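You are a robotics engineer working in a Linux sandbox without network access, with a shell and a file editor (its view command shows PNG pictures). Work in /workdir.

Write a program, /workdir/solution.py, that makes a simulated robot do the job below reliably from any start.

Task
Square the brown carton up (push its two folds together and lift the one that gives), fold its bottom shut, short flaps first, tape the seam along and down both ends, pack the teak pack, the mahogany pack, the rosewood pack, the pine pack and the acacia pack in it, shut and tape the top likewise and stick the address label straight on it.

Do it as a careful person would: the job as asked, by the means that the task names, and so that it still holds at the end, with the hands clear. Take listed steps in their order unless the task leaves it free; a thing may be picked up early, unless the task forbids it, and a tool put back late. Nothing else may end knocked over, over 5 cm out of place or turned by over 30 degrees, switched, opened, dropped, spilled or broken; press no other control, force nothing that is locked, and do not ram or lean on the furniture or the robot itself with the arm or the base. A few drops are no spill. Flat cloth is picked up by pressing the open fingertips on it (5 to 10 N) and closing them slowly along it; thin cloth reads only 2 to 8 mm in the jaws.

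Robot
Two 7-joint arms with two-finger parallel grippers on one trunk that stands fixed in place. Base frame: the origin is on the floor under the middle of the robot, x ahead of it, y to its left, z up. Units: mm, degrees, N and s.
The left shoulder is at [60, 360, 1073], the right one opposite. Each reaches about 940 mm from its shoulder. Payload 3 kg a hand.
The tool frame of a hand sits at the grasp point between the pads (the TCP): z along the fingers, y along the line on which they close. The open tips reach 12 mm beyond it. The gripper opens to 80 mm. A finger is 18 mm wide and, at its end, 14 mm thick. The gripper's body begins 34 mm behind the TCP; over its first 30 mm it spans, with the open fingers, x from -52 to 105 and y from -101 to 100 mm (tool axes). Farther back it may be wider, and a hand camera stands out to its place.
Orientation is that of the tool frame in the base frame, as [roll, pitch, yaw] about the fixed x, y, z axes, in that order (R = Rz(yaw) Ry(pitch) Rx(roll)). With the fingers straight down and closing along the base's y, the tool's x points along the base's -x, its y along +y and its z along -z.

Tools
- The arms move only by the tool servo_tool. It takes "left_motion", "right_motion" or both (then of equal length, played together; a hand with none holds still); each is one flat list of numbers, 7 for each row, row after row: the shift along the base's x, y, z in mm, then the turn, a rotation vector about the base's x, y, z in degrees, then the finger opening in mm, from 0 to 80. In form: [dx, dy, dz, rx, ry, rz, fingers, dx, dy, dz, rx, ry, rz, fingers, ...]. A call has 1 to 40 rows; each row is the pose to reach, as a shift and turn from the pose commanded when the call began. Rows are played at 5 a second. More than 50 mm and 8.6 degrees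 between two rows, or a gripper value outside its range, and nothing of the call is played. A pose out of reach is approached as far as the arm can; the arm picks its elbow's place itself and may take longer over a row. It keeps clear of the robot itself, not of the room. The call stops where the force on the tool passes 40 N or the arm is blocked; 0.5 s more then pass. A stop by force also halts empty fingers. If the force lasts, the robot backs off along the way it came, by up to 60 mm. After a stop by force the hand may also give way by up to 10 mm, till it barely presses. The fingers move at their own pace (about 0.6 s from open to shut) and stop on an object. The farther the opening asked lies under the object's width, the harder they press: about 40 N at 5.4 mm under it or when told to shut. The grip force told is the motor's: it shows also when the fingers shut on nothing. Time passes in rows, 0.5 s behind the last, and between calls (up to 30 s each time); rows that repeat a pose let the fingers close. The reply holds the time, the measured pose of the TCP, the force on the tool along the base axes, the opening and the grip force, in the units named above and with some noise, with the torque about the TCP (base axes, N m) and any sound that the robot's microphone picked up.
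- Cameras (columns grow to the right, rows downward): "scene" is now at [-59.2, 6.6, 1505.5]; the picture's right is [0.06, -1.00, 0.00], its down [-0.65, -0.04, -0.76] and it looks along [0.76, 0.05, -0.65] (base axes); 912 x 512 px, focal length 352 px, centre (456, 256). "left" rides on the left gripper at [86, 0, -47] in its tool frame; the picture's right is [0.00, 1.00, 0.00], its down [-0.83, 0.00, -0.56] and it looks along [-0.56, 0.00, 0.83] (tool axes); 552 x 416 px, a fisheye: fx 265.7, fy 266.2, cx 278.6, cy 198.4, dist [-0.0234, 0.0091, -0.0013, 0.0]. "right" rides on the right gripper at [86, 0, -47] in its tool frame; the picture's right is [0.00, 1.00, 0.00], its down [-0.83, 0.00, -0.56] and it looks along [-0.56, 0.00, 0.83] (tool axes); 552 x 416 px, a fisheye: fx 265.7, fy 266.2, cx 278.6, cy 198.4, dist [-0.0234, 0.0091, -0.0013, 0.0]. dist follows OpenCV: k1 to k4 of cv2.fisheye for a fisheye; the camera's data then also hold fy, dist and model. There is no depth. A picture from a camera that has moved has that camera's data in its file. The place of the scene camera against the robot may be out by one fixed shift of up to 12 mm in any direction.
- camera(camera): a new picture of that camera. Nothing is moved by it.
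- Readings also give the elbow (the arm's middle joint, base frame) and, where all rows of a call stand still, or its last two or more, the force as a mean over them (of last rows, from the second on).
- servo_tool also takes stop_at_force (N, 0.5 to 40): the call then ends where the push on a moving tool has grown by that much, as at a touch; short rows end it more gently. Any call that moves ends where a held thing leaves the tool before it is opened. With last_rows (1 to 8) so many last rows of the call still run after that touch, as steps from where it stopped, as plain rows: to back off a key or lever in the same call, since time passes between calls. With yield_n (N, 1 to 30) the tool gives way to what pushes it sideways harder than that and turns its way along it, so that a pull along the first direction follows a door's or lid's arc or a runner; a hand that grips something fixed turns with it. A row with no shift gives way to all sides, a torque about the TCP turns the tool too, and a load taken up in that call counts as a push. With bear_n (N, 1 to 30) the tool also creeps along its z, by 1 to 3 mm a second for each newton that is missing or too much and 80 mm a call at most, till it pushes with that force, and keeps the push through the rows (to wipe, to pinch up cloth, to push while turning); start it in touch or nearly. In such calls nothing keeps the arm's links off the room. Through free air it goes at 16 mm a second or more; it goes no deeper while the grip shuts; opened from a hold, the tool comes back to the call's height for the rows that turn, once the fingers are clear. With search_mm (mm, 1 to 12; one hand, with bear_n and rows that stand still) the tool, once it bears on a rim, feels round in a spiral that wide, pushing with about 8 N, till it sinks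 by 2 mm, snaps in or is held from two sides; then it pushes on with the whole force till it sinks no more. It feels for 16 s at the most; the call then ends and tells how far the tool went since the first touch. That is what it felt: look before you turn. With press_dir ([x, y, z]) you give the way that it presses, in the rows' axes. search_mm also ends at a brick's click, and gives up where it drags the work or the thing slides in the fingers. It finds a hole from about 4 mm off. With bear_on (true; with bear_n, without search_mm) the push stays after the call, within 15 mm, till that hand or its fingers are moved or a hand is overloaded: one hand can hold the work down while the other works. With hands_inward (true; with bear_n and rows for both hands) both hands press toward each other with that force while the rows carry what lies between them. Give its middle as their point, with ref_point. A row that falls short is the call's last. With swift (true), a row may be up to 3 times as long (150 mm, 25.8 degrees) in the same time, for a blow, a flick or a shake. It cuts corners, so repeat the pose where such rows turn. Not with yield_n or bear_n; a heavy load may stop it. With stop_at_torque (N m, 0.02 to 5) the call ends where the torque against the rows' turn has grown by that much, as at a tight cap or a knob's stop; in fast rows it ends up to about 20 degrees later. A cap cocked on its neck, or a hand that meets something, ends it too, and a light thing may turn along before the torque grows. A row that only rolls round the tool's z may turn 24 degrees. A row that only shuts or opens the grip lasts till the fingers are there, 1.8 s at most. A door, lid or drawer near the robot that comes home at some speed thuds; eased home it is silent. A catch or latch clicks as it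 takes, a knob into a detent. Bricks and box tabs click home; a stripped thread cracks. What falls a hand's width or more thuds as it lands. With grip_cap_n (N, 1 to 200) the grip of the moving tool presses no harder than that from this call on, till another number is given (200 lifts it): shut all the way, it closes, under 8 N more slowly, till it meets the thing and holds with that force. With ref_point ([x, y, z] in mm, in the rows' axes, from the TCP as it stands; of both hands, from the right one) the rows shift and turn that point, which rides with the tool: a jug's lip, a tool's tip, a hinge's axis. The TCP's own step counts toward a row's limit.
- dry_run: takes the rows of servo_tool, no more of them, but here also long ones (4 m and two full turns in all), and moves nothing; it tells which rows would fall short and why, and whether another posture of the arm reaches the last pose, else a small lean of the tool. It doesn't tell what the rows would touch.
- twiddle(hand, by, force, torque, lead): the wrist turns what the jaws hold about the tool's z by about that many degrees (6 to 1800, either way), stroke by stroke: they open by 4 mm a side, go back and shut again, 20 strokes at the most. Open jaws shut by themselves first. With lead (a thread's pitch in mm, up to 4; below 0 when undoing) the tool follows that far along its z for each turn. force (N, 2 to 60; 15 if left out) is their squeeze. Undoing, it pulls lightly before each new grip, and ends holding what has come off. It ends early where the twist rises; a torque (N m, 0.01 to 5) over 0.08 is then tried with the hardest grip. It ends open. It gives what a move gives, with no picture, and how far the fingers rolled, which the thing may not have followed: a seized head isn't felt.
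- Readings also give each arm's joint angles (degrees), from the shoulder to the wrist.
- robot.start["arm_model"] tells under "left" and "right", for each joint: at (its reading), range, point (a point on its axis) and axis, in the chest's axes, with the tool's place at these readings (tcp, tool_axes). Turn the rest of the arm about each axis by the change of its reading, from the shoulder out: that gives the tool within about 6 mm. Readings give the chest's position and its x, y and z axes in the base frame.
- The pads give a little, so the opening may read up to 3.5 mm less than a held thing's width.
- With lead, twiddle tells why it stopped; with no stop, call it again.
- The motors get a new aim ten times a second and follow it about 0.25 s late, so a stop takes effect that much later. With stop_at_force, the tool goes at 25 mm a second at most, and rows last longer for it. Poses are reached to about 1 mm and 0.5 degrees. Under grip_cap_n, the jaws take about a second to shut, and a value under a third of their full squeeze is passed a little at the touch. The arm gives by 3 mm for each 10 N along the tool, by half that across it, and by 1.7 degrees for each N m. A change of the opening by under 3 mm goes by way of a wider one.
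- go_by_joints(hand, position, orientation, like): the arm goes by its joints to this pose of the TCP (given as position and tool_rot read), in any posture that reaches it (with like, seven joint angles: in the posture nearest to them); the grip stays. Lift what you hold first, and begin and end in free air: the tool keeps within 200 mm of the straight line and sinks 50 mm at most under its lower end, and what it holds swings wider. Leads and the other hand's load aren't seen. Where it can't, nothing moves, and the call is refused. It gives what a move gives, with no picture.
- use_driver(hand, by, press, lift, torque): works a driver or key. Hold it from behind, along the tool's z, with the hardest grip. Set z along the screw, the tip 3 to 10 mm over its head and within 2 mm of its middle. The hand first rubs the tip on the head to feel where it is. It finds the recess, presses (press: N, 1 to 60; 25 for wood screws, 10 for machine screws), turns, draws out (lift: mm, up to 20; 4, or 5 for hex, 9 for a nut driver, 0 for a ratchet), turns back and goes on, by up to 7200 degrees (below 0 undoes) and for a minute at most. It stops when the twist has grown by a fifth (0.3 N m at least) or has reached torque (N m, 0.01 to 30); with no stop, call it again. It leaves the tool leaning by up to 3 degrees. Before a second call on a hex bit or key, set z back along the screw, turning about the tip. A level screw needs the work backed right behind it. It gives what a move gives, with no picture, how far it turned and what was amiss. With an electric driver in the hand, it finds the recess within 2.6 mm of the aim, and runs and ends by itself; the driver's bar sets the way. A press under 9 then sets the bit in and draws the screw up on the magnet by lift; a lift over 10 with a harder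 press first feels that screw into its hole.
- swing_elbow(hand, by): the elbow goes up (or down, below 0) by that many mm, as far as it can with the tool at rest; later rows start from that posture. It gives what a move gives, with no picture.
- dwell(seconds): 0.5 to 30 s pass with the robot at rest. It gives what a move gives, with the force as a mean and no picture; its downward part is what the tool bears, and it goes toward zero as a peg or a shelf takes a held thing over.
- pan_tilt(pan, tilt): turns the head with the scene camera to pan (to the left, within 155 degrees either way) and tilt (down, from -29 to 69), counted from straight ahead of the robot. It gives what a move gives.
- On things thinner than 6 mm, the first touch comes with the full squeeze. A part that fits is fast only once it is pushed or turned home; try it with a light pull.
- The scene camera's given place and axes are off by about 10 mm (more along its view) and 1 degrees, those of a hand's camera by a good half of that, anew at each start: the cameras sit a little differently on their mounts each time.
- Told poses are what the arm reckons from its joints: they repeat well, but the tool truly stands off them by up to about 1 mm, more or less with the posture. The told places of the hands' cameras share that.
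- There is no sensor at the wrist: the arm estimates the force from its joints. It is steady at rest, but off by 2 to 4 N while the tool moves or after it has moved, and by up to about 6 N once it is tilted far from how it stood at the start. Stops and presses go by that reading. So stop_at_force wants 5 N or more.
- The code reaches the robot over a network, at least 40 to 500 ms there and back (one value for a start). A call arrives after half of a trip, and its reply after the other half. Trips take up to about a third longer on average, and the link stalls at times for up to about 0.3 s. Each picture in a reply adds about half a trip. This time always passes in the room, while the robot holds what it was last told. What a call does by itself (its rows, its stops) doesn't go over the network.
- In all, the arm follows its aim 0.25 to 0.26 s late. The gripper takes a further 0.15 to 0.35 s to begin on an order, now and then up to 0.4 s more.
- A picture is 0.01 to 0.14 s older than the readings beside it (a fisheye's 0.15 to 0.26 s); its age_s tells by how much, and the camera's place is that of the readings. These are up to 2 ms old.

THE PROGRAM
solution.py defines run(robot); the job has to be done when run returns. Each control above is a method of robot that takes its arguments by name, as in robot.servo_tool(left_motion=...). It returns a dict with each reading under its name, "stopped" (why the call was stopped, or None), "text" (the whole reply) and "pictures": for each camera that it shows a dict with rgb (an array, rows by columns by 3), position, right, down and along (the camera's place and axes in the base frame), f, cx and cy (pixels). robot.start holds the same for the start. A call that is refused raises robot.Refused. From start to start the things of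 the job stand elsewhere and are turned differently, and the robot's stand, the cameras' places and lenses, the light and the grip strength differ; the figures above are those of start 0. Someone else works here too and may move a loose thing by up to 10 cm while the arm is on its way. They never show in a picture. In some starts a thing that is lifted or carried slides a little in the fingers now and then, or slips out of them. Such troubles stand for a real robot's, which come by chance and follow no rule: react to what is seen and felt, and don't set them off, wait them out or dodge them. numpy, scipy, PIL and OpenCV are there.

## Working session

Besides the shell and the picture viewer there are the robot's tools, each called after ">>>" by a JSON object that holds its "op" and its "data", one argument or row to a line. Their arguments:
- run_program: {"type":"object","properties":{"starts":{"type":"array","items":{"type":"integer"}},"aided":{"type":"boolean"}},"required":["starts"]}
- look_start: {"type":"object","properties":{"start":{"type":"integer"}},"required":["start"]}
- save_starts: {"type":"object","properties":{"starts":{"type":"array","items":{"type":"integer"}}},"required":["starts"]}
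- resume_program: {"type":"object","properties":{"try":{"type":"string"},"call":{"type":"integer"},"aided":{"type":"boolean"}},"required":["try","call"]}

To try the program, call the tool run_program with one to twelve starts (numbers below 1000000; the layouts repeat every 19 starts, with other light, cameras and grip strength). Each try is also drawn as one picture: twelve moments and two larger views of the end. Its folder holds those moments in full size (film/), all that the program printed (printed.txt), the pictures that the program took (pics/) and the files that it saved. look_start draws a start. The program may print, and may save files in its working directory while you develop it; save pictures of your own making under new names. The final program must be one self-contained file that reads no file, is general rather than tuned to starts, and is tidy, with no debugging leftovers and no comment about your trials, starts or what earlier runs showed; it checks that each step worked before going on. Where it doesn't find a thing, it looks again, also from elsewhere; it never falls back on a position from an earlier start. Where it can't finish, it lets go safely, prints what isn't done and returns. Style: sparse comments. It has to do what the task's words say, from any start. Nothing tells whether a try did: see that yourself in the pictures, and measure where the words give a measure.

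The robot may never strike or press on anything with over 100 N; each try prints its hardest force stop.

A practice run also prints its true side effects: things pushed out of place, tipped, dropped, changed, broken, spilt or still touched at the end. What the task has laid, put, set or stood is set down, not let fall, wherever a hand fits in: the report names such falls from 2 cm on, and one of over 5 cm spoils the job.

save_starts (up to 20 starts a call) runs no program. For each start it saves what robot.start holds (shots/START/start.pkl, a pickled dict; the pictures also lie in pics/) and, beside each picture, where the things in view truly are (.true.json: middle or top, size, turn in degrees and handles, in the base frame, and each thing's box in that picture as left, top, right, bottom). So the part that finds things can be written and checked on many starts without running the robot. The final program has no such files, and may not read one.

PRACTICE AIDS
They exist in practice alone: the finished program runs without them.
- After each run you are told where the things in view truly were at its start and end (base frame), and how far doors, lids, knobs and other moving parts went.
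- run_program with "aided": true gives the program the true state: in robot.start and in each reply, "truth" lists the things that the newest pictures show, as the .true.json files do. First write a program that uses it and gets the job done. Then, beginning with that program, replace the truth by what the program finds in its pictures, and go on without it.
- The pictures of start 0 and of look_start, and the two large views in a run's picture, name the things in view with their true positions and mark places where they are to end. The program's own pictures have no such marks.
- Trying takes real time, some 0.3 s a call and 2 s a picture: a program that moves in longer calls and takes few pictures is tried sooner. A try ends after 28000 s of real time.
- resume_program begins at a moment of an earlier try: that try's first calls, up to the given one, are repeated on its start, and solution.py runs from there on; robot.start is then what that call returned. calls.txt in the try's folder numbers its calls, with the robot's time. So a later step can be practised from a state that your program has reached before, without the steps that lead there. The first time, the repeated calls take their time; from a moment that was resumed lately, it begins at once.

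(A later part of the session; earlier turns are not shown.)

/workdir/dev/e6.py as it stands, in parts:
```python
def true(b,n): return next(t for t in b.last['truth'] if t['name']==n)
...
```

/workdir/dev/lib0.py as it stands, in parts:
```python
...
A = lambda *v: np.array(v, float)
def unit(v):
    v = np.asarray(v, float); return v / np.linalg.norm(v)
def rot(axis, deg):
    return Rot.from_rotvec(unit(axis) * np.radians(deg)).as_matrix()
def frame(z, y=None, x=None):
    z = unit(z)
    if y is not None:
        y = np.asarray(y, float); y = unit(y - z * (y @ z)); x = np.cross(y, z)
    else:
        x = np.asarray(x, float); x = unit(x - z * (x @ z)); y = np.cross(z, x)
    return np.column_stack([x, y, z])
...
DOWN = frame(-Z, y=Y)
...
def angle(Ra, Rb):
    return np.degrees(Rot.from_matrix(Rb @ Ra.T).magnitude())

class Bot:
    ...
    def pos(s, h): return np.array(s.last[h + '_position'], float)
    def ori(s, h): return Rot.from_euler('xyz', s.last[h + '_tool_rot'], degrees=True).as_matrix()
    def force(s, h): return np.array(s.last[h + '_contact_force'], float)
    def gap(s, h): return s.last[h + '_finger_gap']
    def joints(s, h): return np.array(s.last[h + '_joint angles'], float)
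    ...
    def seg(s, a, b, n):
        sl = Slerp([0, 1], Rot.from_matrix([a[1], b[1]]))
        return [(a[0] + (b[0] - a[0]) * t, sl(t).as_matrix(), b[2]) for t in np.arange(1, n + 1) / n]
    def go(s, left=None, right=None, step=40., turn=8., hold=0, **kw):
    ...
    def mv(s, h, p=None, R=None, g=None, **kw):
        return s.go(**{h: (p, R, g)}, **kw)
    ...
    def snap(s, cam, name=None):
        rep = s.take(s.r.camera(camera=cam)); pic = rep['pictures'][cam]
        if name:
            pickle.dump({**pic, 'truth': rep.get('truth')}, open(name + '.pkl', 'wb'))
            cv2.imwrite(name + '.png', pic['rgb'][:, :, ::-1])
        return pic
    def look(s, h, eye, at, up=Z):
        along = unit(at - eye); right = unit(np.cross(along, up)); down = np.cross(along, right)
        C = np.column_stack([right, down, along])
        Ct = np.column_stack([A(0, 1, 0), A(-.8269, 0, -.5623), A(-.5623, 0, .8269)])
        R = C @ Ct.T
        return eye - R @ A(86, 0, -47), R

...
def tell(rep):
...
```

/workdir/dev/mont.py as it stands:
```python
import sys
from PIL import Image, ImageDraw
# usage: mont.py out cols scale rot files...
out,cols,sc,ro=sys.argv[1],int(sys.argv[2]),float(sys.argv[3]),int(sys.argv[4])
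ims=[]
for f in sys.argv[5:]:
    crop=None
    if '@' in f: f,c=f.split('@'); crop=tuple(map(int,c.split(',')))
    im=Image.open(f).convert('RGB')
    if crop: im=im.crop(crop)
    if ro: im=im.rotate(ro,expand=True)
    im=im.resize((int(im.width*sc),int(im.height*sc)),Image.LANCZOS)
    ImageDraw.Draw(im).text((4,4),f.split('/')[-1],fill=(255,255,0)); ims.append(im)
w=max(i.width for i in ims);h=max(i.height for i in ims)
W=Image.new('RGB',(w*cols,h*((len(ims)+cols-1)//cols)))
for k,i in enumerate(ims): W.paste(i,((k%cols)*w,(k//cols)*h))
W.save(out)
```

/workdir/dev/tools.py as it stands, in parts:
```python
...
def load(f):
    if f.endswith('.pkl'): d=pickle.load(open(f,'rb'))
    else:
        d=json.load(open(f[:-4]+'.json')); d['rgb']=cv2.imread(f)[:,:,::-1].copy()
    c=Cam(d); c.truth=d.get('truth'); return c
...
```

View /workdir/pics/m.png

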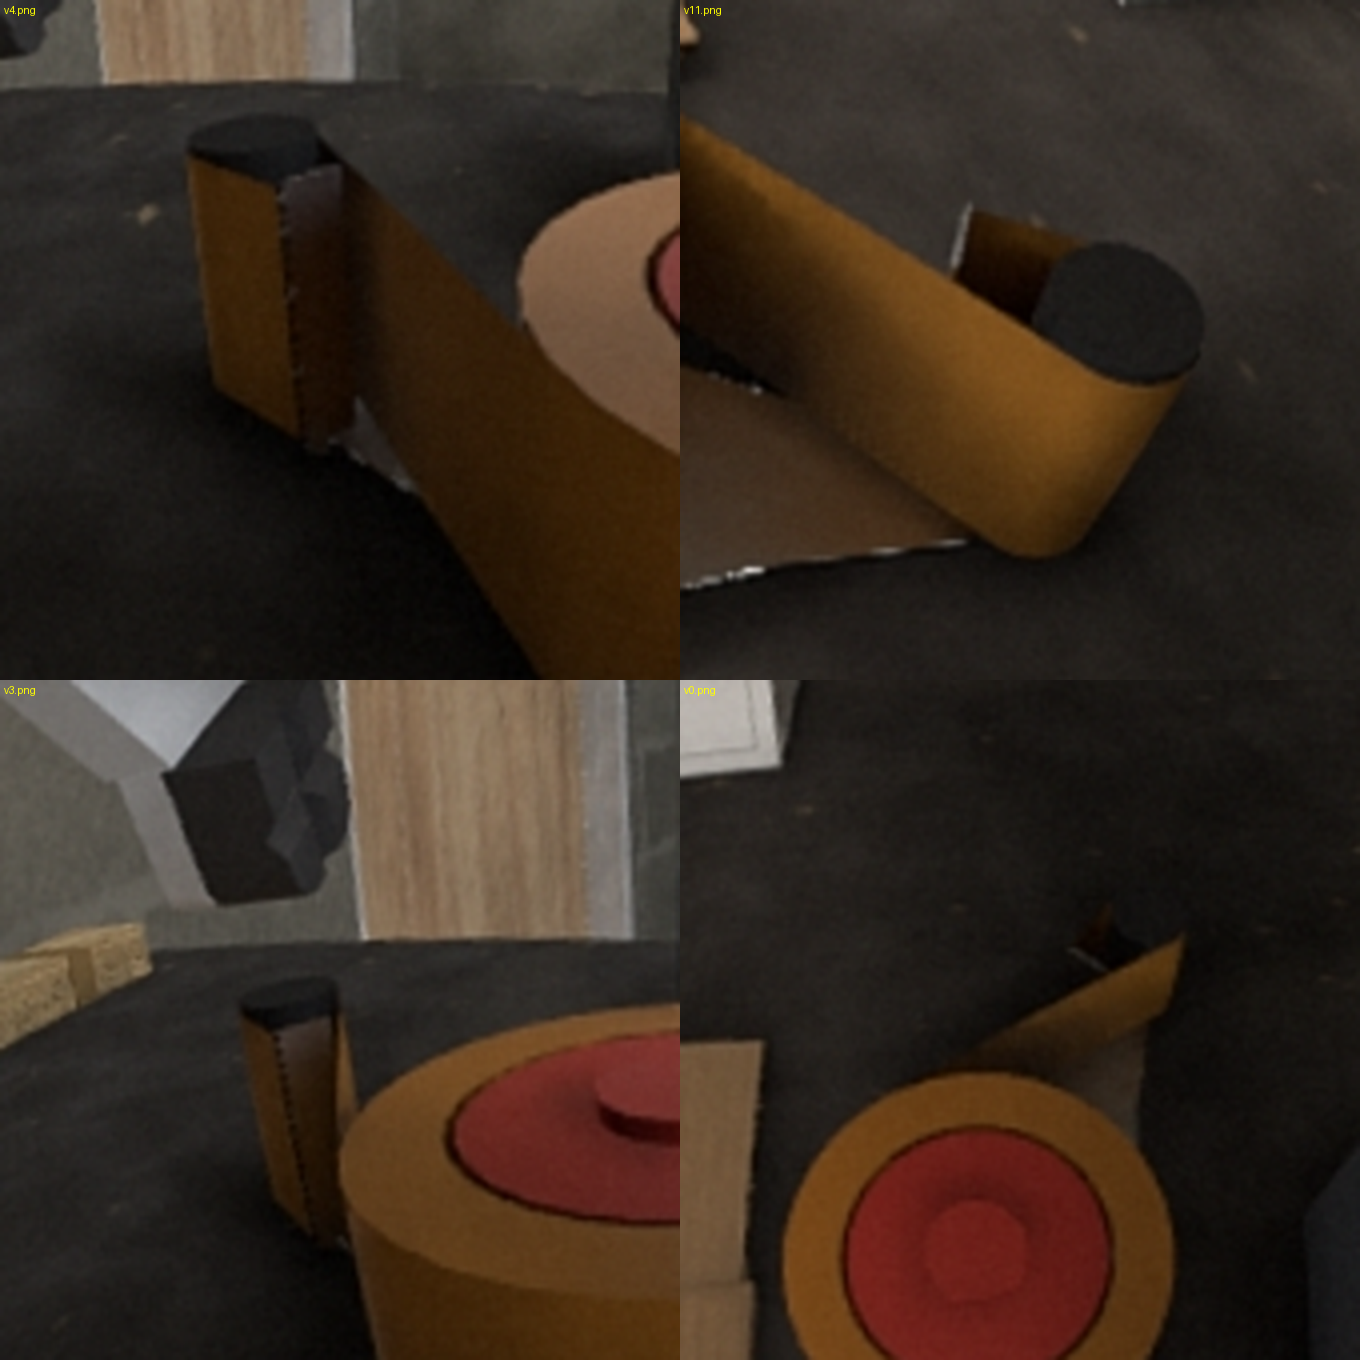

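```bash
cd /workdir/dev; python3 - <<'EOF'
import pickle,pprint
d=pickle.load(open('../shots/10/start.pkl','rb'))
pprint.pprint(d['arm_model'],width=200)
print([k for k in d])
print(d['right_joint angles'],d['right_position'],d['chest position'])
EOF
head -12 ../runs/004_start6/printed.txt; grep -n "joints allow" -r ../runs/*/printed.txt | head -3
```

```text
{'left': {'at': [2.13, -4.87, 2.45, 134.91, 0.28, 49.94, 4.39],
          'axis': [[0.0, 0.0, -1.0], [0.0373, 0.9993, 0.0], [0.0848, -0.0032, -0.9964], [0.0798, 0.9968, 0.0036], [-0.7632, 0.0588, 0.6434], [0.0767, 0.9971, -0.0001], [-0.0003, 0.0001, 1.0]],
          'point': [[60.0, 360.0, 0.0], [60.0, 360.0, 0.0], [33.2, 361.0, 314.9], [115.1, 354.4, 321.9], [461.1, 327.4, 137.9], [461.1, 327.4, 137.9], [548.9, 320.6, 31.0]],
          'range': [[-164.0, 164.0], [-99.0, 99.0], [-164.0, 164.0], [6.0, 174.0], [-164.0, 164.0], [-33.0, 179.0], [-209.0, 119.0]],
          'slides': [False, False, False, False, False, False, False],
          'tcp': [548.9, 320.6, -69.0],
          'tool_axes': [[-1.0, 0.0003, -0.0003], [0.0003, 1.0, -0.0001], [0.0003, -0.0001, -1.0]]},
 'right': {'at': [16.6, 2.42, 4.78, 124.84, -0.24, 52.7, 21.56],
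           'axis': [[0.0, 0.0, 1.0], [-0.2856, 0.9583, 0.0], [0.0404, 0.012, 0.9991], [-0.3645, 0.9312, 0.0035], [0.7405, 0.2921, -0.6053], [-0.3668, 0.9303, 0.0002], [0.0007, 0.0005, -1.0]],
           'point': [[60.0, -360.0, 0.0], [60.0, -360.0, 0.0], [72.8, -356.2, 315.7], [149.5, -326.1, 312.3], [480.5, -196.0, 145.5], [480.5, -196.0, 145.5], [562.4, -163.6, 38.6]],
           'range': [[-164.0, 164.0], [-99.0, 99.0], [-164.0, 164.0], [6.0, 174.0], [-164.0, 164.0], [-33.0, 179.0], [-209.0, 119.0]],
           'slides': [False, False, False, False, False, False, False],
           'tcp': [562.5, -163.6, -61.4],
           'tool_axes': [[-1.0, 0.0006, -0.0007], [0.0006, 1.0, 0.0005], [0.0007, 0.0005, -1.0]]}}
['stopped', 'text', 'time', 'left_position', 'left_tool_rot', 'left_contact_force', 'left_torque', 'left_finger_gap', 'left_grip_force', 'left_joint angles', 'left_elbow', 'right_position', 'right_tool_rot', 'right_contact_force', 'right_torque', 'right_finger_gap', 'right_grip_force', 'right_joint angles', 'right_elbow', 'chest position', 'chest axes', 'head pan, tilt', 'pictures', 'arm_model']
[16.6, 2.4, 4.8, 124.8, -0.2, 52.7, 21.6] [562.2, -163.6, 1011.5] [-0.0, 0.0, 1072.8]
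  fell short ['right'] as far as the arm can: row 8 (row 8: the arm is stretched; short by 15.0 mm and 2.0 degrees)
right joints allow a turn about the tool's z of: [120.0, -210.0]
chest position: [0.2, -0.1, 1073.1]
chest axes: [[1.0, 0.0, -0.0001], [0.0, 1.0, 0.0001], [0.0001, -0.0001, 1.0]]
head pan, tilt: [-1.4, 44.6]
0 t=4.7
    l [ 450.2  500.  1100. ] err [0.2 0.  0. ] 0.1 F [0.3 0.3 0.3] gap 80.0 0.1 q [ -6. -25. -12. 140.  -6.  65. -15.]
    r [ 763.2 -364.8  999.8] err [0. 0. 0.] 0.0 F [ 2.4 -0.5 -0.3] gap 80.0 0.0 q [  0.  63.  -3.  26.   2. 113.  -1.]
  fell short ['right'] ch, approached as far as the arm can: row 2 (row 2: the arm is stretched; short by 35.0 mm and 4.0 degrees)
right joints allow a turn about the tool's z of: [120.0, -210.0]
chest position: [0.1, 0.0, 1073.1]
chest axes: [[1.0, 0.0, 0.0], [0.0, 1.0, 0.0], [0.0, 0.0, 1.0]]
../runs/003_start6/printed.txt:20:left joints allow a turn about the tool's z of: [240.0, -190.0]
../runs/003_start6/printed.txt:21:right joints allow a turn about the tool's z of: [140.0, -240.0]
../runs/003_start6/printed.txt:24:head pan, tilt: [-1.4, 44.6] [] ['stopped', 'text', 'time', 'left_position', 'left_tool_rot', 'left_contact_force', 'left_torque', 'left_finger_gap', 'left_grip_force', 'left_joint angles', 'left_elbow', 'right_position', 'right_tool_rot', 'right_contact_force', 'right_torque', 'right_finger_gap', 'right_grip_force', 'right_joint angles', 'right_elbow', "left joints allow a turn about the tool's z of", "right joints allow a turn about the tool's z of", 'chest position', 'chest axes', 'head pan, tilt', 'truth', 'pictures']
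```

```bash
cd /workdir/dev; cat > kin.py <<'EOF'
class Arm:
    def __init__(s, start, h):
        m = start['arm_model'][h]
        C = np.array(start['chest axes'], float).T; o = np.array(start['chest position'], float)
        s.at = np.array(m['at']); s.lo, s.hi = np.array(m['range']).T
        s.axis = np.array([unit(C @ a) for a in m['axis']]); s.point = o + np.array(m['point']) @ C.T
        s.tcp = o + C @ m['tcp']; s.R0 = Rot.from_matrix(C @ np.array(m['tool_axes']).T).as_matrix()
    def fk(s, q):
        R = np.eye(3); t = np.zeros(3); ax = []; pt = []
        for a, p, Ri in zip(s.axis, s.point, Rot.from_rotvec(s.axis * np.radians(q - s.at)[:, None]).as_matrix()):
            ax.append(R @ a); pt.append(R @ p + t); t = t + R @ (p - Ri @ p); R = R @ Ri
        return R @ s.tcp + t, R @ s.R0, np.array(ax), np.array(pt)
    def ik(s, p, R, q, n=60, margin=3):
        q = np.array(q, float); mid = (s.lo + s.hi) / 2; half = (s.hi - s.lo) / 2
        for i in range(n):
            P, Q, ax, pt = s.fk(q)
            e = np.r_[(p - P) / 300, Rot.from_matrix(R @ Q.T).as_rotvec()]
            if np.abs(e).max() < 1e-3: break
            J = np.r_[np.cross(ax, P - pt).T / 300, ax.T]
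            u = (q - mid) / half
            w = np.ones(7)
            for _ in range(2):
                Jw = J * w
                dq = np.degrees(w * (Jw.T @ np.linalg.solve(Jw @ Jw.T + 1e-3 * np.eye(6), e)))
                w = np.where((np.abs(u) > .8) & (dq * u > 0), np.clip((1 - margin / half - np.abs(u)) * 5, 0, 1), 1)
            q = np.clip(q + dq * min(1, 15 / np.abs(dq).max()), s.lo + margin, s.hi - margin)
        return q, np.linalg.norm(e[:3]) * 300, np.degrees(np.linalg.norm(e[3:]))
EOF
cat >> tools.py <<'EOF'
exec(open('/workdir/dev/kin.py').read())
def start(n): return pickle.load(open('/workdir/shots/%d/start.pkl'%n,'rb'))
def truth(n):
    out={}
    for c in ('left','right','scene'):
        for t in json.load(open('/workdir/shots/%d/pics/000_%s.true.json'%(n,c)))['things']: out[t['name']]=t
    return out
sin=lambda d: np.sin(np.radians(d)); cos=lambda d: np.cos(np.radians(d))
EOF
python3 - <<'EOF'
from tools import *
d=start(10); a=Arm(d,'right')
print(a.fk(np.array([0.,63,-3,26,2,113,-1]))[:2])
# taping poses: travel s, carton centre c, top height
def gunpose(roller,s,psi,tilt=0):
    n=np.cross(Z,s)*-1  # tool z
    u=-Z*cos(psi)+s*sin(psi); w=s*cos(psi)+Z*sin(psi)
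    p=roller-u*179-w*36
    return p,frame(np.cross(u,w),x=-u)
for c in (A(680,-100,0),A(680,0,0),A(700,100,0)):
  for yaw in (180,150,120,90):
    s=rot(Z,yaw)@X
    for H in (841,926):
        q=a.at.copy(); q=a.ik(A(700,-350,950),DOWN,q)[0]
        b=Bot.__new__(Bot)
        way=[gunpose(c-s*137+Z*(H-50),s,20),gunpose(c-s*137+Z*(H+13),s,20),gunpose(c+s*137+Z*(H+13),s,-60),gunpose(c+s*137+Z*(H-50),s,-60)]
        cur=(A(700,-350,950),DOWN,0); out=[]
        for w in way:
            for p,R,_ in b.seg(cur,w+(0,),15): q,e,r=a.ik(p,R,q)
            cur=w+(0,); out.append('%s %.0f'%(q.round().astype(int),e+r))
        print(c[:2],yaw,H,frame(way[0][1][:,2],y=Z)[:,2],out[0],out[2],out[3])
EOF
```

```text
(array([ 765.6, -372. , 1007.4]), array([[-0.9,  0. , -0.4],
       [ 0. ,  1. , -0. ],
       [ 0.4, -0. , -0.9]]))
[ 680. -100.] 180 841 [0. 1. 0.] [-2 91 47 17 41 79 97] 59 [  6  96   7   9  80 123  13] 325 [  6  96   3   9  78 122  10] 322
[ 680. -100.] 180 926 [0. 1. 0.] [ -3  90  71  13  18  78 106] 44 [  7  87  -2   9  90 125  24] 333 [  7  96  -5   9  94 125  14] 327
[ 680. -100.] 150 841 [0.5 0.9 0. ] [-14  59  22  71  94  57  66] 0 [ -9  10  48 149 156  65 -57] 0 [ -7  25  42 146 152  69 -67] 0
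[ 680. -100.] 150 926 [0.5 0.9 0. ] [-13  50  20  75  96  57  72] 0 [  0  -9  42 149 157  57 -41] 0 [ -1   4  41 149 157  63 -52] 0
[ 680. -100.] 120 841 [0.9 0.5 0. ] [-22  37  22 108 137  53  34] 0 [ -30   96   84  123  161   63 -156] 14 [ -26   96   75  121  161   67 -141] 2
[ 680. -100.] 120 926 [0.9 0.5 0. ] [-17  26  18 109 137  49  42] 0 [122  96 -91 110 161  17  54] 16 [122  96 -86 107 161  13  55] 30
[ 680. -100.] 90 841 [ 1. -0.  0.] [  83   69  -73  134 -161   52   75] 0 [ 92  75 -71  84 -67  21 -98] 0 [ 90  81 -69  80 -66  24 -95] 0
[ 680. -100.] 90 926 [ 1. -0.  0.] [  88   53  -81  135 -161   50   60] 22 [ 161  -67 -100  110 -161   78 -133] 97 [ 161  -67 -105  110 -161   76 -128] 100
[680.   0.] 180 841 [0. 1. 0.] [ 5 91 48 17 39 71 97] 73 [ 20  96  -8   9  99 110  13] 307 [ 21  96 -12   9  98 109  12] 305
[680.   0.] 180 926 [0. 1. 0.] [  5  90  71  13  18  70 106] 57 [ 19  87  -1   9  90 110  24] 316 [ 19  96   1   9  91 110  14] 310
[680.   0.] 150 841 [0.5 0.9 0. ] [-7 61 26 68 97 49 64] 0 [-24  49  71 133 160  49 -94] 0 [-18  55  63 131 155  54 -96] 0
[680.   0.] 150 926 [0.5 0.9 0. ] [-6 52 23 71 99 48 70] 0 [-37  22  87 133 161  44 -69] 37 [ -28   54   76  132  161   45 -101] 2
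[680.   0.] 120 841 [0.9 0.5 0. ] [-16  39  27 105 148  49  25] 0 [ -10   96   80  108  161   71 -139] 113 [ -10   96   81  104  161   66 -144] 11
[680.   0.] 120 926 [0.9 0.5 0. ] [-12  28  22 107 148  43  33] 0 [113  96 -90  86 161   3  55] 5 [111  96 -85  82 161  -1  54] 19
[680.   0.] 90 841 [ 1. -0.  0.] [  48   23  -31  133 -159   61   22] 0 [  66   67  -26   54  -88   49 -114] 0 [  65   75  -26   48  -88   50 -112] 0
[680.   0.] 90 926 [ 1. -0.  0.] [  43   10  -28  134 -161   53   13] 0 [  59   57  -12   57  -98   53 -121] 0 [  60   62  -12   55 -100   54 -116] 0
[700. 100.] 180 841 [0. 1. 0.] [ 1 85 62 37 28 55 93] 121 [-38  95  90 128  99  -3 -73] 0 [-38  95  82 128  88   3 -67] 0
[700. 100.] 180 926 [0. 1. 0.] [  4  87  73  28  17  56 104] 105 [-40  91  87 144  -7 -15  34] 0 [-39  95  75 141 -38 -14  53] 0
[700. 100.] 150 841 [0.5 0.9 0. ] [ 5 74 29 45 91 40 71] 0 [ -17   88   80  111  161   36 -130] 13 [ -13   87   73  110  156   40 -123] 0
[700. 100.] 150 926 [0.5 0.9 0. ] [ 5 64 26 51 93 39 76] 0 [-10  32  67 113 161  39 -73] 64 [ -17   77   79  112  161   37 -120] 23
[700. 100.] 120 841 [0.9 0.5 0. ] [-11  47  33  94 156  42  14] 0 [   9   96   82   81  161   64 -136] 139 [  11   96   76   77  161   60 -129] 14
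[700. 100.] 120 926 [0.9 0.5 0. ] [ -7  37  29  94 158  36  21] 0 [ 80  81 -44  37 102 -29  67] 1 [ 80  88 -48  36 100 -30  77] 5
[700. 100.] 90 841 [ 1. -0.  0.] [  50   29  -25  122 -147   57   14] 0 [  48   90   44   18 -145   62 -137] 74 [  48   93   39   18 -144   62 -132] 83
[700. 100.] 90 926 [ 1. -0.  0.] [  43   17  -19  123 -148   52    4] 0 [  46   85   59   21 -155   64 -145] 65 [  45   90   60   21 -159   64 -140] 69
```

```bash
cd /workdir/dev; cat > gun.py <<'EOF'
sin=lambda d: np.sin(np.radians(d)); cos=lambda d: np.cos(np.radians(d))
lerp=np.interp
def up(p,d): return (p[0]+Z*d,)+tuple(p[1:])
def true(b,n): return next(t for t in b.last['truth'] if t['name']==n)
GU=-38
def gunpose(roller,s,psi):
    u=-Z*cos(psi)+s*sin(psi); w=s*cos(psi)+Z*sin(psi)
    return roller-u*(141-GU)-w*36,frame(np.cross(u,w),x=-u),0
def ft(b,tag,h='right'):
    print(tag,'t=%.1f'%b.last['time'],b.pos(h),'err',b.pos(h)-b.p[h],'%.1f'%angle(b.ori(h),b.R[h]),'F',b.force(h),'T',[round(x,2) for x in b.last[h+'_torque']],'gap',b.gap(h),b.last[h+'_grip_force'],b.joints(h).round().astype(int))
    t=[l for l in b.last['text'].split('\n') if 'sound' in l or 'hear' in l]
    if t: print('   ',t)
def ing(b):
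    for t in b.last.get('truth') or []:
        if 'gun' in t['name']:
            print('   gun in tool', (A(*t['centre'])-b.pos('right'))@b.ori('right'), 'handle',(A(*t['handles'][0])-b.pos('right'))@b.ori('right'), t['yaw'],t['tilt'])
        elif 'tape' in t['name'] or 'strip' in t['name']: print('   ',t)
EOF
cat > e8.py <<'EOF'
def run(robot):
    b=Bot(robot)
    c=A(807,-302,769); u=rot(Z,20)@X; w=np.cross(u,Z)
    P=c+u*GU+w*13; R=frame(-Z,x=-u)
    lp,lR=b.look('left',A(660,130,860),A(660,-80,800),up=-Z)
    b.go(right=[(P+Z*80,R,60),(P,R,60)]); ft(b,'at')
    b.mv('right',g=0,hold=3); ft(b,'grip'); b.snap('right','g0'); ing(b)
    b.mv('right',P+Z*40,step=8,hold=3); ft(b,'lift'); b.snap('right','g1'); ing(b)
    b.mv('right',P+Z*200+A(-150,100,0),hold=3); ft(b,'up'); b.snap('scene'); ing(b)
    s=-X
    b.go(right=gunpose(A(740,-80,900),s,-60),left=(lp+Z*60,lR,0),hold=3); ft(b,'-60'); b.snap('left','g2'); ing(b)
    b.go(right=gunpose(A(740,-80,800),s,-10),left=(lp,lR,0),hold=3); ft(b,'-10'); b.snap('left','g3'); ing(b); b.snap('scene','g4'); b.snap('right','g5')
EOF
cat lib0.py gun.py e8.py > ../solution.py
```

```text
(no output)
```

>>> {"op": "run_program", "data": {
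  "starts": [10],
  "aided": true
}}

```text
start 10: the program ran to its end; ended at 18 s after 13 calls; force stops 0; side effects: sample gun is still touched; picture: runs/014_start10/film.png
truly, at the start (base frame, mm): brown carton middle [659.0, 54.0, 742.0], turned -85.0 degrees; teak pack middle [621.0, 258.0, 754.0], turned 57.0 degrees; brown carton inside top [615.0, 50.0, 828.0], turned -85.0 degrees; mahogany pack middle [859.0, 233.0, 754.0], turned 117.0 degrees; rosewood pack middle [889.0, 369.0, 754.0], turned 131.0 degrees; pine pack middle [882.0, -46.0, 754.0], turned 58.0 degrees; acacia pack middle [605.0, 427.0, 754.0], turned 75.0 degrees; address label middle [688.0, -508.0, 815.0], turned -82.0 degrees; brown carton back bottom flap middle [580.0, -123.0, 752.0], turned to 0.0 degrees (shut 90.0, open 0.0); brown carton right bottom flap middle [587.0, -158.0, 745.0], turned to -0.0 degrees (shut 90.0, open 0.0); brown carton back wall middle [673.0, -115.0, 752.0], turned to 178.0 degrees (shut 90.0, open 0.0); brown carton back top flap middle [767.0, -108.0, 752.0], turned to 0.0 degrees (shut 90.0, open 0.0); brown carton front bottom flap middle [566.0, 46.0, 742.0], turned to 0.0 degrees (shut 90.0, open 0.0); brown carton left bottom flap middle [567.0, 82.0, 749.0], turned to 0.0 degrees (shut 90.0, open 0.0); brown carton left wall middle [656.0, 89.0, 749.0], turned to 2.0 degrees (shut 90.0, open 0.0); red tape gun middle [807.0, -302.0, 769.0], turned 20.0 degrees
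truly, at the end (base frame, mm): teak pack middle [621.0, 258.0, 754.0], turned 57.0 degrees; brown carton inside top [615.0, 50.0, 828.0], turned -85.0 degrees; mahogany pack middle [859.0, 233.0, 754.0], turned 117.0 degrees; rosewood pack middle [889.0, 369.0, 754.0], turned 131.0 degrees; pine pack middle [882.0, -46.0, 754.0], turned 58.0 degrees; acacia pack middle [605.0, 427.0, 754.0], turned 75.0 degrees; address label middle [688.0, -508.0, 815.0], turned -82.0 degrees; red tape gun middle [768.0, -79.0, 948.0], turned 2.0 degrees; brown carton left wall middle [656.0, 89.0, 749.0], turned to 2.0 degrees (shut 90.0, open 0.0); brown carton front bottom flap middle [566.0, 46.0, 742.0], turned to 0.0 degrees (shut 90.0, open 0.0); brown carton left bottom flap middle [567.0, 82.0, 749.0], turned to 0.0 degrees (shut 90.0, open 0.0); brown carton front top flap middle [753.0, 62.0, 742.0], turned to 0.0 degrees (shut 90.0, open 0.0); brown carton left top flap middle [746.0, 96.0, 749.0], turned to 0.0 degrees (shut 90.0, open 0.0); brown carton back wall middle [673.0, -115.0, 752.0], turned to 178.0 degrees (shut 90.0, open 0.0); brown carton back bottom flap middle [580.0, -123.0, 752.0], turned to 0.0 degrees (shut 90.0, open 0.0); brown carton back top flap middle [767.0, -108.0, 752.0], turned to 0.0 degrees (shut 90.0, open 0.0)
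truly, parts that move: brown carton back bottom flap turns from 90 (shut) to 0 (open) degrees: 0 at the start, 0 to 0 on the way, 0 at the end; brown carton right bottom flap turns from 90 (shut) to 0 (open) degrees: -0 at the start, -0 to -0 on the way, -0 at the end; brown carton back wall turns from 90 (shut) to 0 (open) degrees: 178 at the start, 178 to 178 on the way, 178 at the end; brown carton back top flap turns from 90 (shut) to 0 (open) degrees: 0 at the start, 0 to 0 on the way, 0 at the end; brown carton front bottom flap turns from 90 (shut) to 0 (open) degrees: 0 at the start, 0 to 0 on the way, 0 at the end; brown carton left bottom flap turns from 90 (shut) to 0 (open) degrees: 0 at the start, 0 to 0 on the way, 0 at the end; brown carton left wall turns from 90 (shut) to 0 (open) degrees: 2 at the start, 2 to 2 on the way, 2 at the end; brown carton right top flap turns from 90 (shut) to 0 (open) degrees: -0 at the start, -0 to -0 on the way, -0 at the end
at t=2.8 [ 776.3 -327.2  769.4] err [0.6 0.  0.4] 0.2 F [-1.   0.1  1.8] T [-0.06, -0.31, 0.07] gap 60.1 0.0 [  2  53   1  83  -2  44 -16]
grip t=4.9 [ 776.1 -326.9  769.3] err [0.4 0.3 0.3] 0.2 F [-3.2  1.2  5.3] T [-0.1, -0.05, 0.07] gap 22.1 22.2 [  2  53   1  83  -2  44 -16]
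   gun in tool [-37.   17.3   0.4] handle [55.5 -0.2  0.1] 20.0 0
lift t=7.4 [ 775.9 -327.5  808.9] err [ 0.2 -0.3 -0.1] 0.2 F [-1.  -0.6 -3.1] T [-0.08, 0.07, 0.04] gap 22.1 22.3 [  2  49   1  84  -2  47 -16]
   gun in tool [-37.4  17.8   0.8] handle [56.   0.6 -0. ] 20.0 0
up t=10.4 [ 625.4 -227.6  968.8] err [-0.3 -0.4 -0.2] 0.2 F [-1.4 -0.2 -2.2] T [-0.11, 0.1, -0.17] gap 22.1 22.6 [  9  12   4 118  -1  49  -6]
   gun in tool [-37.9  17.8   0.7] handle [55.9 -0.4 -0.1] 20.0 0
-60 t=14.6 [ 602.8  -80.2 1020.9] err [-0.2 -0.2  0.2] 0.1 F [-2.7 -0.6  0.1] T [-0.69, 0.32, -0.25] gap 22.1 22.2 [ -9  22  19 120  92  79 -22]
   gun in tool [-38.2  16.3   0.2] handle [54.9 -0.3 -0.9] 1.0 90
-10 t=17.5 [744.5 -79.5 982.5] err [ 0.1  0.5 -0. ] 0.4 F [-3.9 -0.7 -0.1] T [-0.69, 0.22, -0.31] gap 22.1 22.0 [-5 46 16 87 86 78 38]
   gun in tool [-38.1  17.    0.7] handle [55.3  0.3 -0.8] 2.0 90
```

```bash
cd /workdir; python3 dev/mont.py pics/m.png 2 1.3 180 runs/014_start10/g{1,2,3,5}.png
```

```text
(no output)
```

View /workdir/pics/m.png

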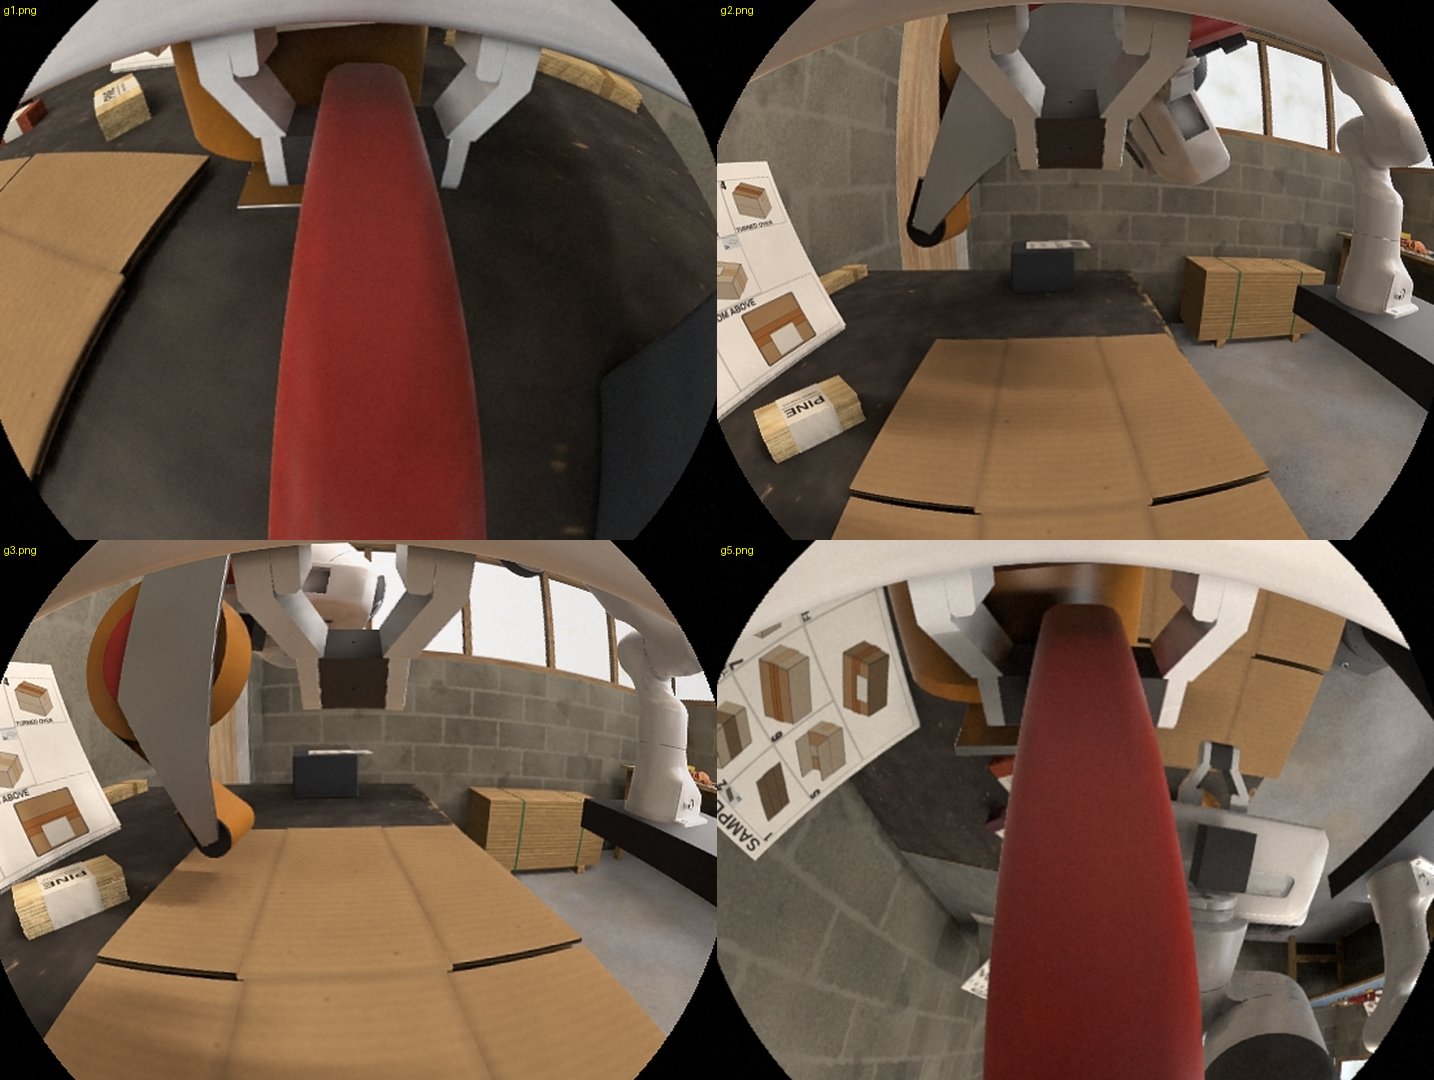

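```bash
cd /workdir/dev; cat > e9.py <<'EOF'
def run(robot):
    b=Bot(robot); s=-X; b.g['left']=80
    lp,lR=b.look('left',A(700,60,800),A(700,-80,770),up=-Z)
    b.go(right=gunpose(A(750,-80,775),s,-10),left=(lp,lR,80),hold=3); ft(b,'above'); b.snap('left','t0'); ing(b)
    for z in (768,764,760):
        b.go(right=gunpose(A(750,-80,z),s,-10),hold=3); ft(b,z)
    b.snap('left','t1'); ing(b)
    for x in (730,700,660):
        b.go(right=gunpose(A(x,-80,760),s,-10),step=8,hold=3); ft(b,x); b.snap('left','t%d'%x); ing(b); tell(b.last)
    b.go(right=gunpose(A(645,-80,790),s,-10),step=8,hold=3); ft(b,'lift'); b.snap('left','t5'); ing(b); tell(b.last)
    for psi in (5,20,35):
        b.go(right=gunpose(A(645,-80,790),s,psi),turn=4,hold=3); ft(b,psi); b.snap('left','c%d'%psi); ing(b); tell(b.last)
    b.go(right=gunpose(A(625,-80,800),s,35),step=8,hold=3); ft(b,'away'); b.snap('left','t9'); ing(b); tell(b.last)
    print(b.last['text']); print([t['name'] for t in b.last['truth']])
EOF
cat lib0.py gun.py e9.py > ../solution.py
```

```text
(no output)
```

>>> {"op": "resume_program", "data": {
  "try": "014_start10",
  "call": 13,
  "aided": true
}}

```text
start 10: the program ran to its end; ended at 44 s after 22 calls; force stops 0; side effects: sample gun is still touched; picture: runs/015_start10/film.png
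truly, at the start (base frame, mm): brown carton middle [659.0, 54.0, 742.0], turned -85.0 degrees; teak pack middle [621.0, 258.0, 754.0], turned 57.0 degrees; brown carton inside top [615.0, 50.0, 828.0], turned -85.0 degrees; mahogany pack middle [859.0, 233.0, 754.0], turned 117.0 degrees; rosewood pack middle [889.0, 369.0, 754.0], turned 131.0 degrees; pine pack middle [882.0, -46.0, 754.0], turned 58.0 degrees; acacia pack middle [605.0, 427.0, 754.0], turned 75.0 degrees; address label middle [688.0, -508.0, 815.0], turned -82.0 degrees; brown carton back bottom flap middle [580.0, -123.0, 752.0], turned to 0.0 degrees (shut 90.0, open 0.0); brown carton right bottom flap middle [587.0, -158.0, 745.0], turned to -0.0 degrees (shut 90.0, open 0.0); brown carton back wall middle [673.0, -115.0, 752.0], turned to 178.0 degrees (shut 90.0, open 0.0); brown carton back top flap middle [767.0, -108.0, 752.0], turned to 0.0 degrees (shut 90.0, open 0.0); brown carton front bottom flap middle [566.0, 46.0, 742.0], turned to 0.0 degrees (shut 90.0, open 0.0); brown carton left bottom flap middle [567.0, 82.0, 749.0], turned to 0.0 degrees (shut 90.0, open 0.0); brown carton left wall middle [656.0, 89.0, 749.0], turned to 2.0 degrees (shut 90.0, open 0.0); red tape gun middle [807.0, -302.0, 769.0], turned 20.0 degrees
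truly, at the end (base frame, mm): teak pack middle [621.0, 258.0, 754.0], turned 57.0 degrees; brown carton inside top [615.0, 50.0, 828.0], turned -85.0 degrees; mahogany pack middle [859.0, 233.0, 754.0], turned 117.0 degrees; rosewood pack middle [889.0, 369.0, 754.0], turned 131.0 degrees; pine pack middle [882.0, -46.0, 754.0], turned 58.0 degrees; acacia pack middle [605.0, 427.0, 754.0], turned 75.0 degrees; address label middle [688.0, -508.0, 815.0], turned -82.0 degrees; red tape gun middle [750.0, -80.0, 884.0], turned 179.0 degrees; brown carton back wall middle [673.0, -115.0, 752.0], turned to 178.0 degrees (shut 90.0, open 0.0); brown carton back top flap middle [767.0, -108.0, 751.0], turned to 0.3 degrees (shut 90.0, open 0.0); brown carton front top flap middle [753.0, 62.0, 742.0], turned to 0.0 degrees (shut 90.0, open 0.0); brown carton left wall middle [656.0, 89.0, 749.0], turned to 2.0 degrees (shut 90.0, open 0.0); brown carton left top flap middle [746.0, 96.0, 749.0], turned to 0.0 degrees (shut 90.0, open 0.0); brown carton back bottom flap middle [580.0, -123.0, 752.0], turned to 0.0 degrees (shut 90.0, open 0.0); brown carton front bottom flap middle [566.0, 46.0, 742.0], turned to -0.0 degrees (shut 90.0, open 0.0); brown carton right bottom flap middle [587.0, -158.0, 745.0], turned to 0.0 degrees (shut 90.0, open 0.0)
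truly, parts that move: brown carton back bottom flap turns from 90 (shut) to 0 (open) degrees: 0 at the start, 0 to 0 on the way, 0 at the end; brown carton right bottom flap turns from 90 (shut) to 0 (open) degrees: -0 at the start, -0 to -0 on the way, 0 at the end; brown carton back wall turns from 90 (shut) to 0 (open) degrees: 178 at the start, 178 to 178 on the way, 178 at the end; brown carton back top flap turns from 90 (shut) to 0 (open) degrees: 0 at the start, 0 to 0.4 on the way, 0.3 at the end; brown carton front bottom flap turns from 90 (shut) to 0 (open) degrees: 0 at the start, 0 to 0 on the way, -0 at the end; brown carton left bottom flap turns from 90 (shut) to 0 (open) degrees: 0 at the start, 0 to 0 on the way, 0 at the end; brown carton left wall turns from 90 (shut) to 0 (open) degrees: 2 at the start, 2 to 2 on the way, 2 at the end; brown carton left top flap turns from 90 (shut) to 0 (open) degrees: 0 at the start, 0 to 0 on the way, 0 at the end
.27] gap 22.1 21.3 [ -8  40  18 105  89  78  26]
   gun in tool [-38.6  16.8   0.1] handle [55.4 -0.7 -0.2] 5.0 91
    T: back B 0; back T 0; back wall 178; front B -0; front T 0; gun [691.0, -80.0, 913.0] 5.0 91; in [615.0, 48.0, 831.0] -85.0; left T 0; left wall 2; right B 0
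lift t=34.7 [649.7 -80.7 972.6] err [ 0.3 -0.7  0.1] 0.3 F [-2.9 -2.3 -0.4] T [-0.73, 0.33, -0.28] gap 22.1 22.2 [ -7  34  17 109  90  78  28]
   gun in tool [-38.1  17.1   0.5] handle [55.3 -0.3 -0.1] 4.0 91
    T: back B 0; back T 0; back wall 178; front B -0; front T 0; gun [673.0, -80.0, 938.0] 4.0 91; in [615.0, 50.0, 828.0] -85.0; left T 0; left wall 2; right B 0
5 t=37.1 [696.5 -80.5 965. ] err [ 0.  -0.5 -0.2] 0.3 F [-2.9 -0.2 -0.7] T [-0.82, 0.16, -0.17] gap 22.1 22.2 [-6 41 16 99 88 78 46]
   gun in tool [-38.6  17.    0.5] handle [55.2 -0.4 -0.4] 174.0 90
    T: back B 0; back T 0; back wall 178; front B -0; front T 0; gun [710.0, -80.0, 925.0] 174.0 90; in [615.0, 50.0, 828.0] -85.0; left T 0; left wall 2; right B 0
20 t=39.4 [739.8 -80.3 945.5] err [-0.3 -0.3 -0.4] 0.3 F [-2.2 -0.3 -1.1] T [-0.56, 0.13, -0.27] gap 22.1 21.6 [-5 50 15 86 86 78 65]
   gun in tool [-38.8  17.5   0.1] handle [55.   0.4 -0.4] 178.0 91
    T: back B 0; back T 0; back wall 178; front B -0; front T 0; gun [743.0, -80.0, 903.0] 178.0 91; in [615.0, 50.0, 828.0] -85.0; left T 0; left wall 2; right B 0
35 t=41.8 [777.6 -80.4 915.8] err [ 0.4 -0.4 -0.2] 0.4 F [-3.8 -0.5 -0.5] T [-0.66, 0.1, -0.37] gap 22.1 21.9 [-3 60 14 73 84 78 84]
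   gun in tool [-38.5  18.    0.4] handle [55.  -0.5 -0.4] 179.0 90
    T: back B 0; back T 0; back wall 178; front B -0; front T 0; gun [770.0, -80.0, 874.0] 179.0 90; in [615.0, 50.0, 828.0] -85.0; left T 0; left wall 2; right B 0
away t=44.0 [757.5 -80.4 925.5] err [ 0.3 -0.4 -0.5] 0.4 F [-2.4 -0.8 -1.1] T [-0.62, 0.17, -0.18] gap 22.1 21.6 [-4 55 15 80 85 78 81]
   gun in tool [-38.2  17.8   0.4] handle [55.3 -0.5 -0.4] 179.0 90
    T: back B 0; back T 0; back wall 178; front B -0; front T 0; gun [750.0, -80.0, 884.0] 179.0 90; in [615.0, 50.0, 828.0] -85.0; left T 0; left wall 2; right B 0
taken
['teak pack', 'brown carton inside', 'mahogany pack', 'rosewood pack', 'pine pack', 'acacia pack', 'address label', 'red tape gun', 'brown carton back wall', 'brown carton back top flap', 'brown carton front top flap', 'brown carton left wall', 'brown carton left top flap', 'brown carton back bottom flap', 'brown carton front bottom flap', 'brown carton right bottom flap']
```

```bash
cd /workdir; grep -v "T: \|gun in" runs/015_start10/printed.txt | head -9; python3 dev/mont.py pics/m.png 3 1.0 180 runs/015_start10/{t0,t1,t730,t700,t660,t5,c5,c35,t9}.png
```

```text
above t=20.3 [754.1 -80.7 957.3] err [-0.3 -0.7 -0.2] 0.3 F [-1.6  0.5 -1.3] T [-0.7, 0.3, -0.26] gap 22.1 21.9 [-5 51 16 83 85 78 38]
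768 t=22.1 [754.4 -80.9 950.4] err [ 0.  -0.9 -0.1] 0.3 F [-1.7  0.3 -0.6] T [-0.68, 0.3, -0.1] gap 22.1 22.0 [-5 52 16 82 85 78 37]
764 t=23.5 [754.4 -81.  947.6] err [ 0.  -1.   1.1] 0.3 F [-2.1 -1.3  3.9] T [-0.76, 0.23, -0.06] gap 22.1 22.2 [-4 52 16 82 85 78 37]
760 t=25.0 [754.8 -81.2 947.2] err [ 0.4 -1.2  4.7] 0.4 F [-2.6 -2.6 11.3] T [-0.77, 0.36, -0.09] gap 22.1 22.2 [-4 52 16 82 85 78 37]
730 t=27.2 [735.5 -80.6 947.5] err [ 1.1 -0.6  5. ] 0.6 F [-0.7 -1.8 11. ] T [-0.57, 0.07, -0.12] gap 22.1 22.0 [-5 49 16 88 86 78 34]
700 t=29.6 [705.6 -80.2 947.4] err [ 1.2 -0.2  4.9] 0.7 F [-1.5 -1.2 10.9] T [-0.41, -0.06, -0.22] gap 22.1 21.9 [-6 45 17 95 87 78 30]
660 t=32.1 [667.2 -80.3 947.7] err [ 2.8 -0.3  5.2] 1.1 F [ 1.   0.4 12.6] T [-0.28, -0.21, -0.27] gap 22.1 21.3 [ -8  40  18 105  89  78  26]
lift t=34.7 [649.7 -80.7 972.6] err [ 0.3 -0.7  0.1] 0.3 F [-2.9 -2.3 -0.4] T [-0.73, 0.33, -0.28] gap 22.1 22.2 [ -7  34  17 109  90  78  28]
5 t=37.1 [696.5 -80.5 965. ] err [ 0.  -0.5 -0.2] 0.3 F [-2.9 -0.2 -0.7] T [-0.82, 0.16, -0.17] gap 22.1 22.2 [-6 41 16 99 88 78 46]
```

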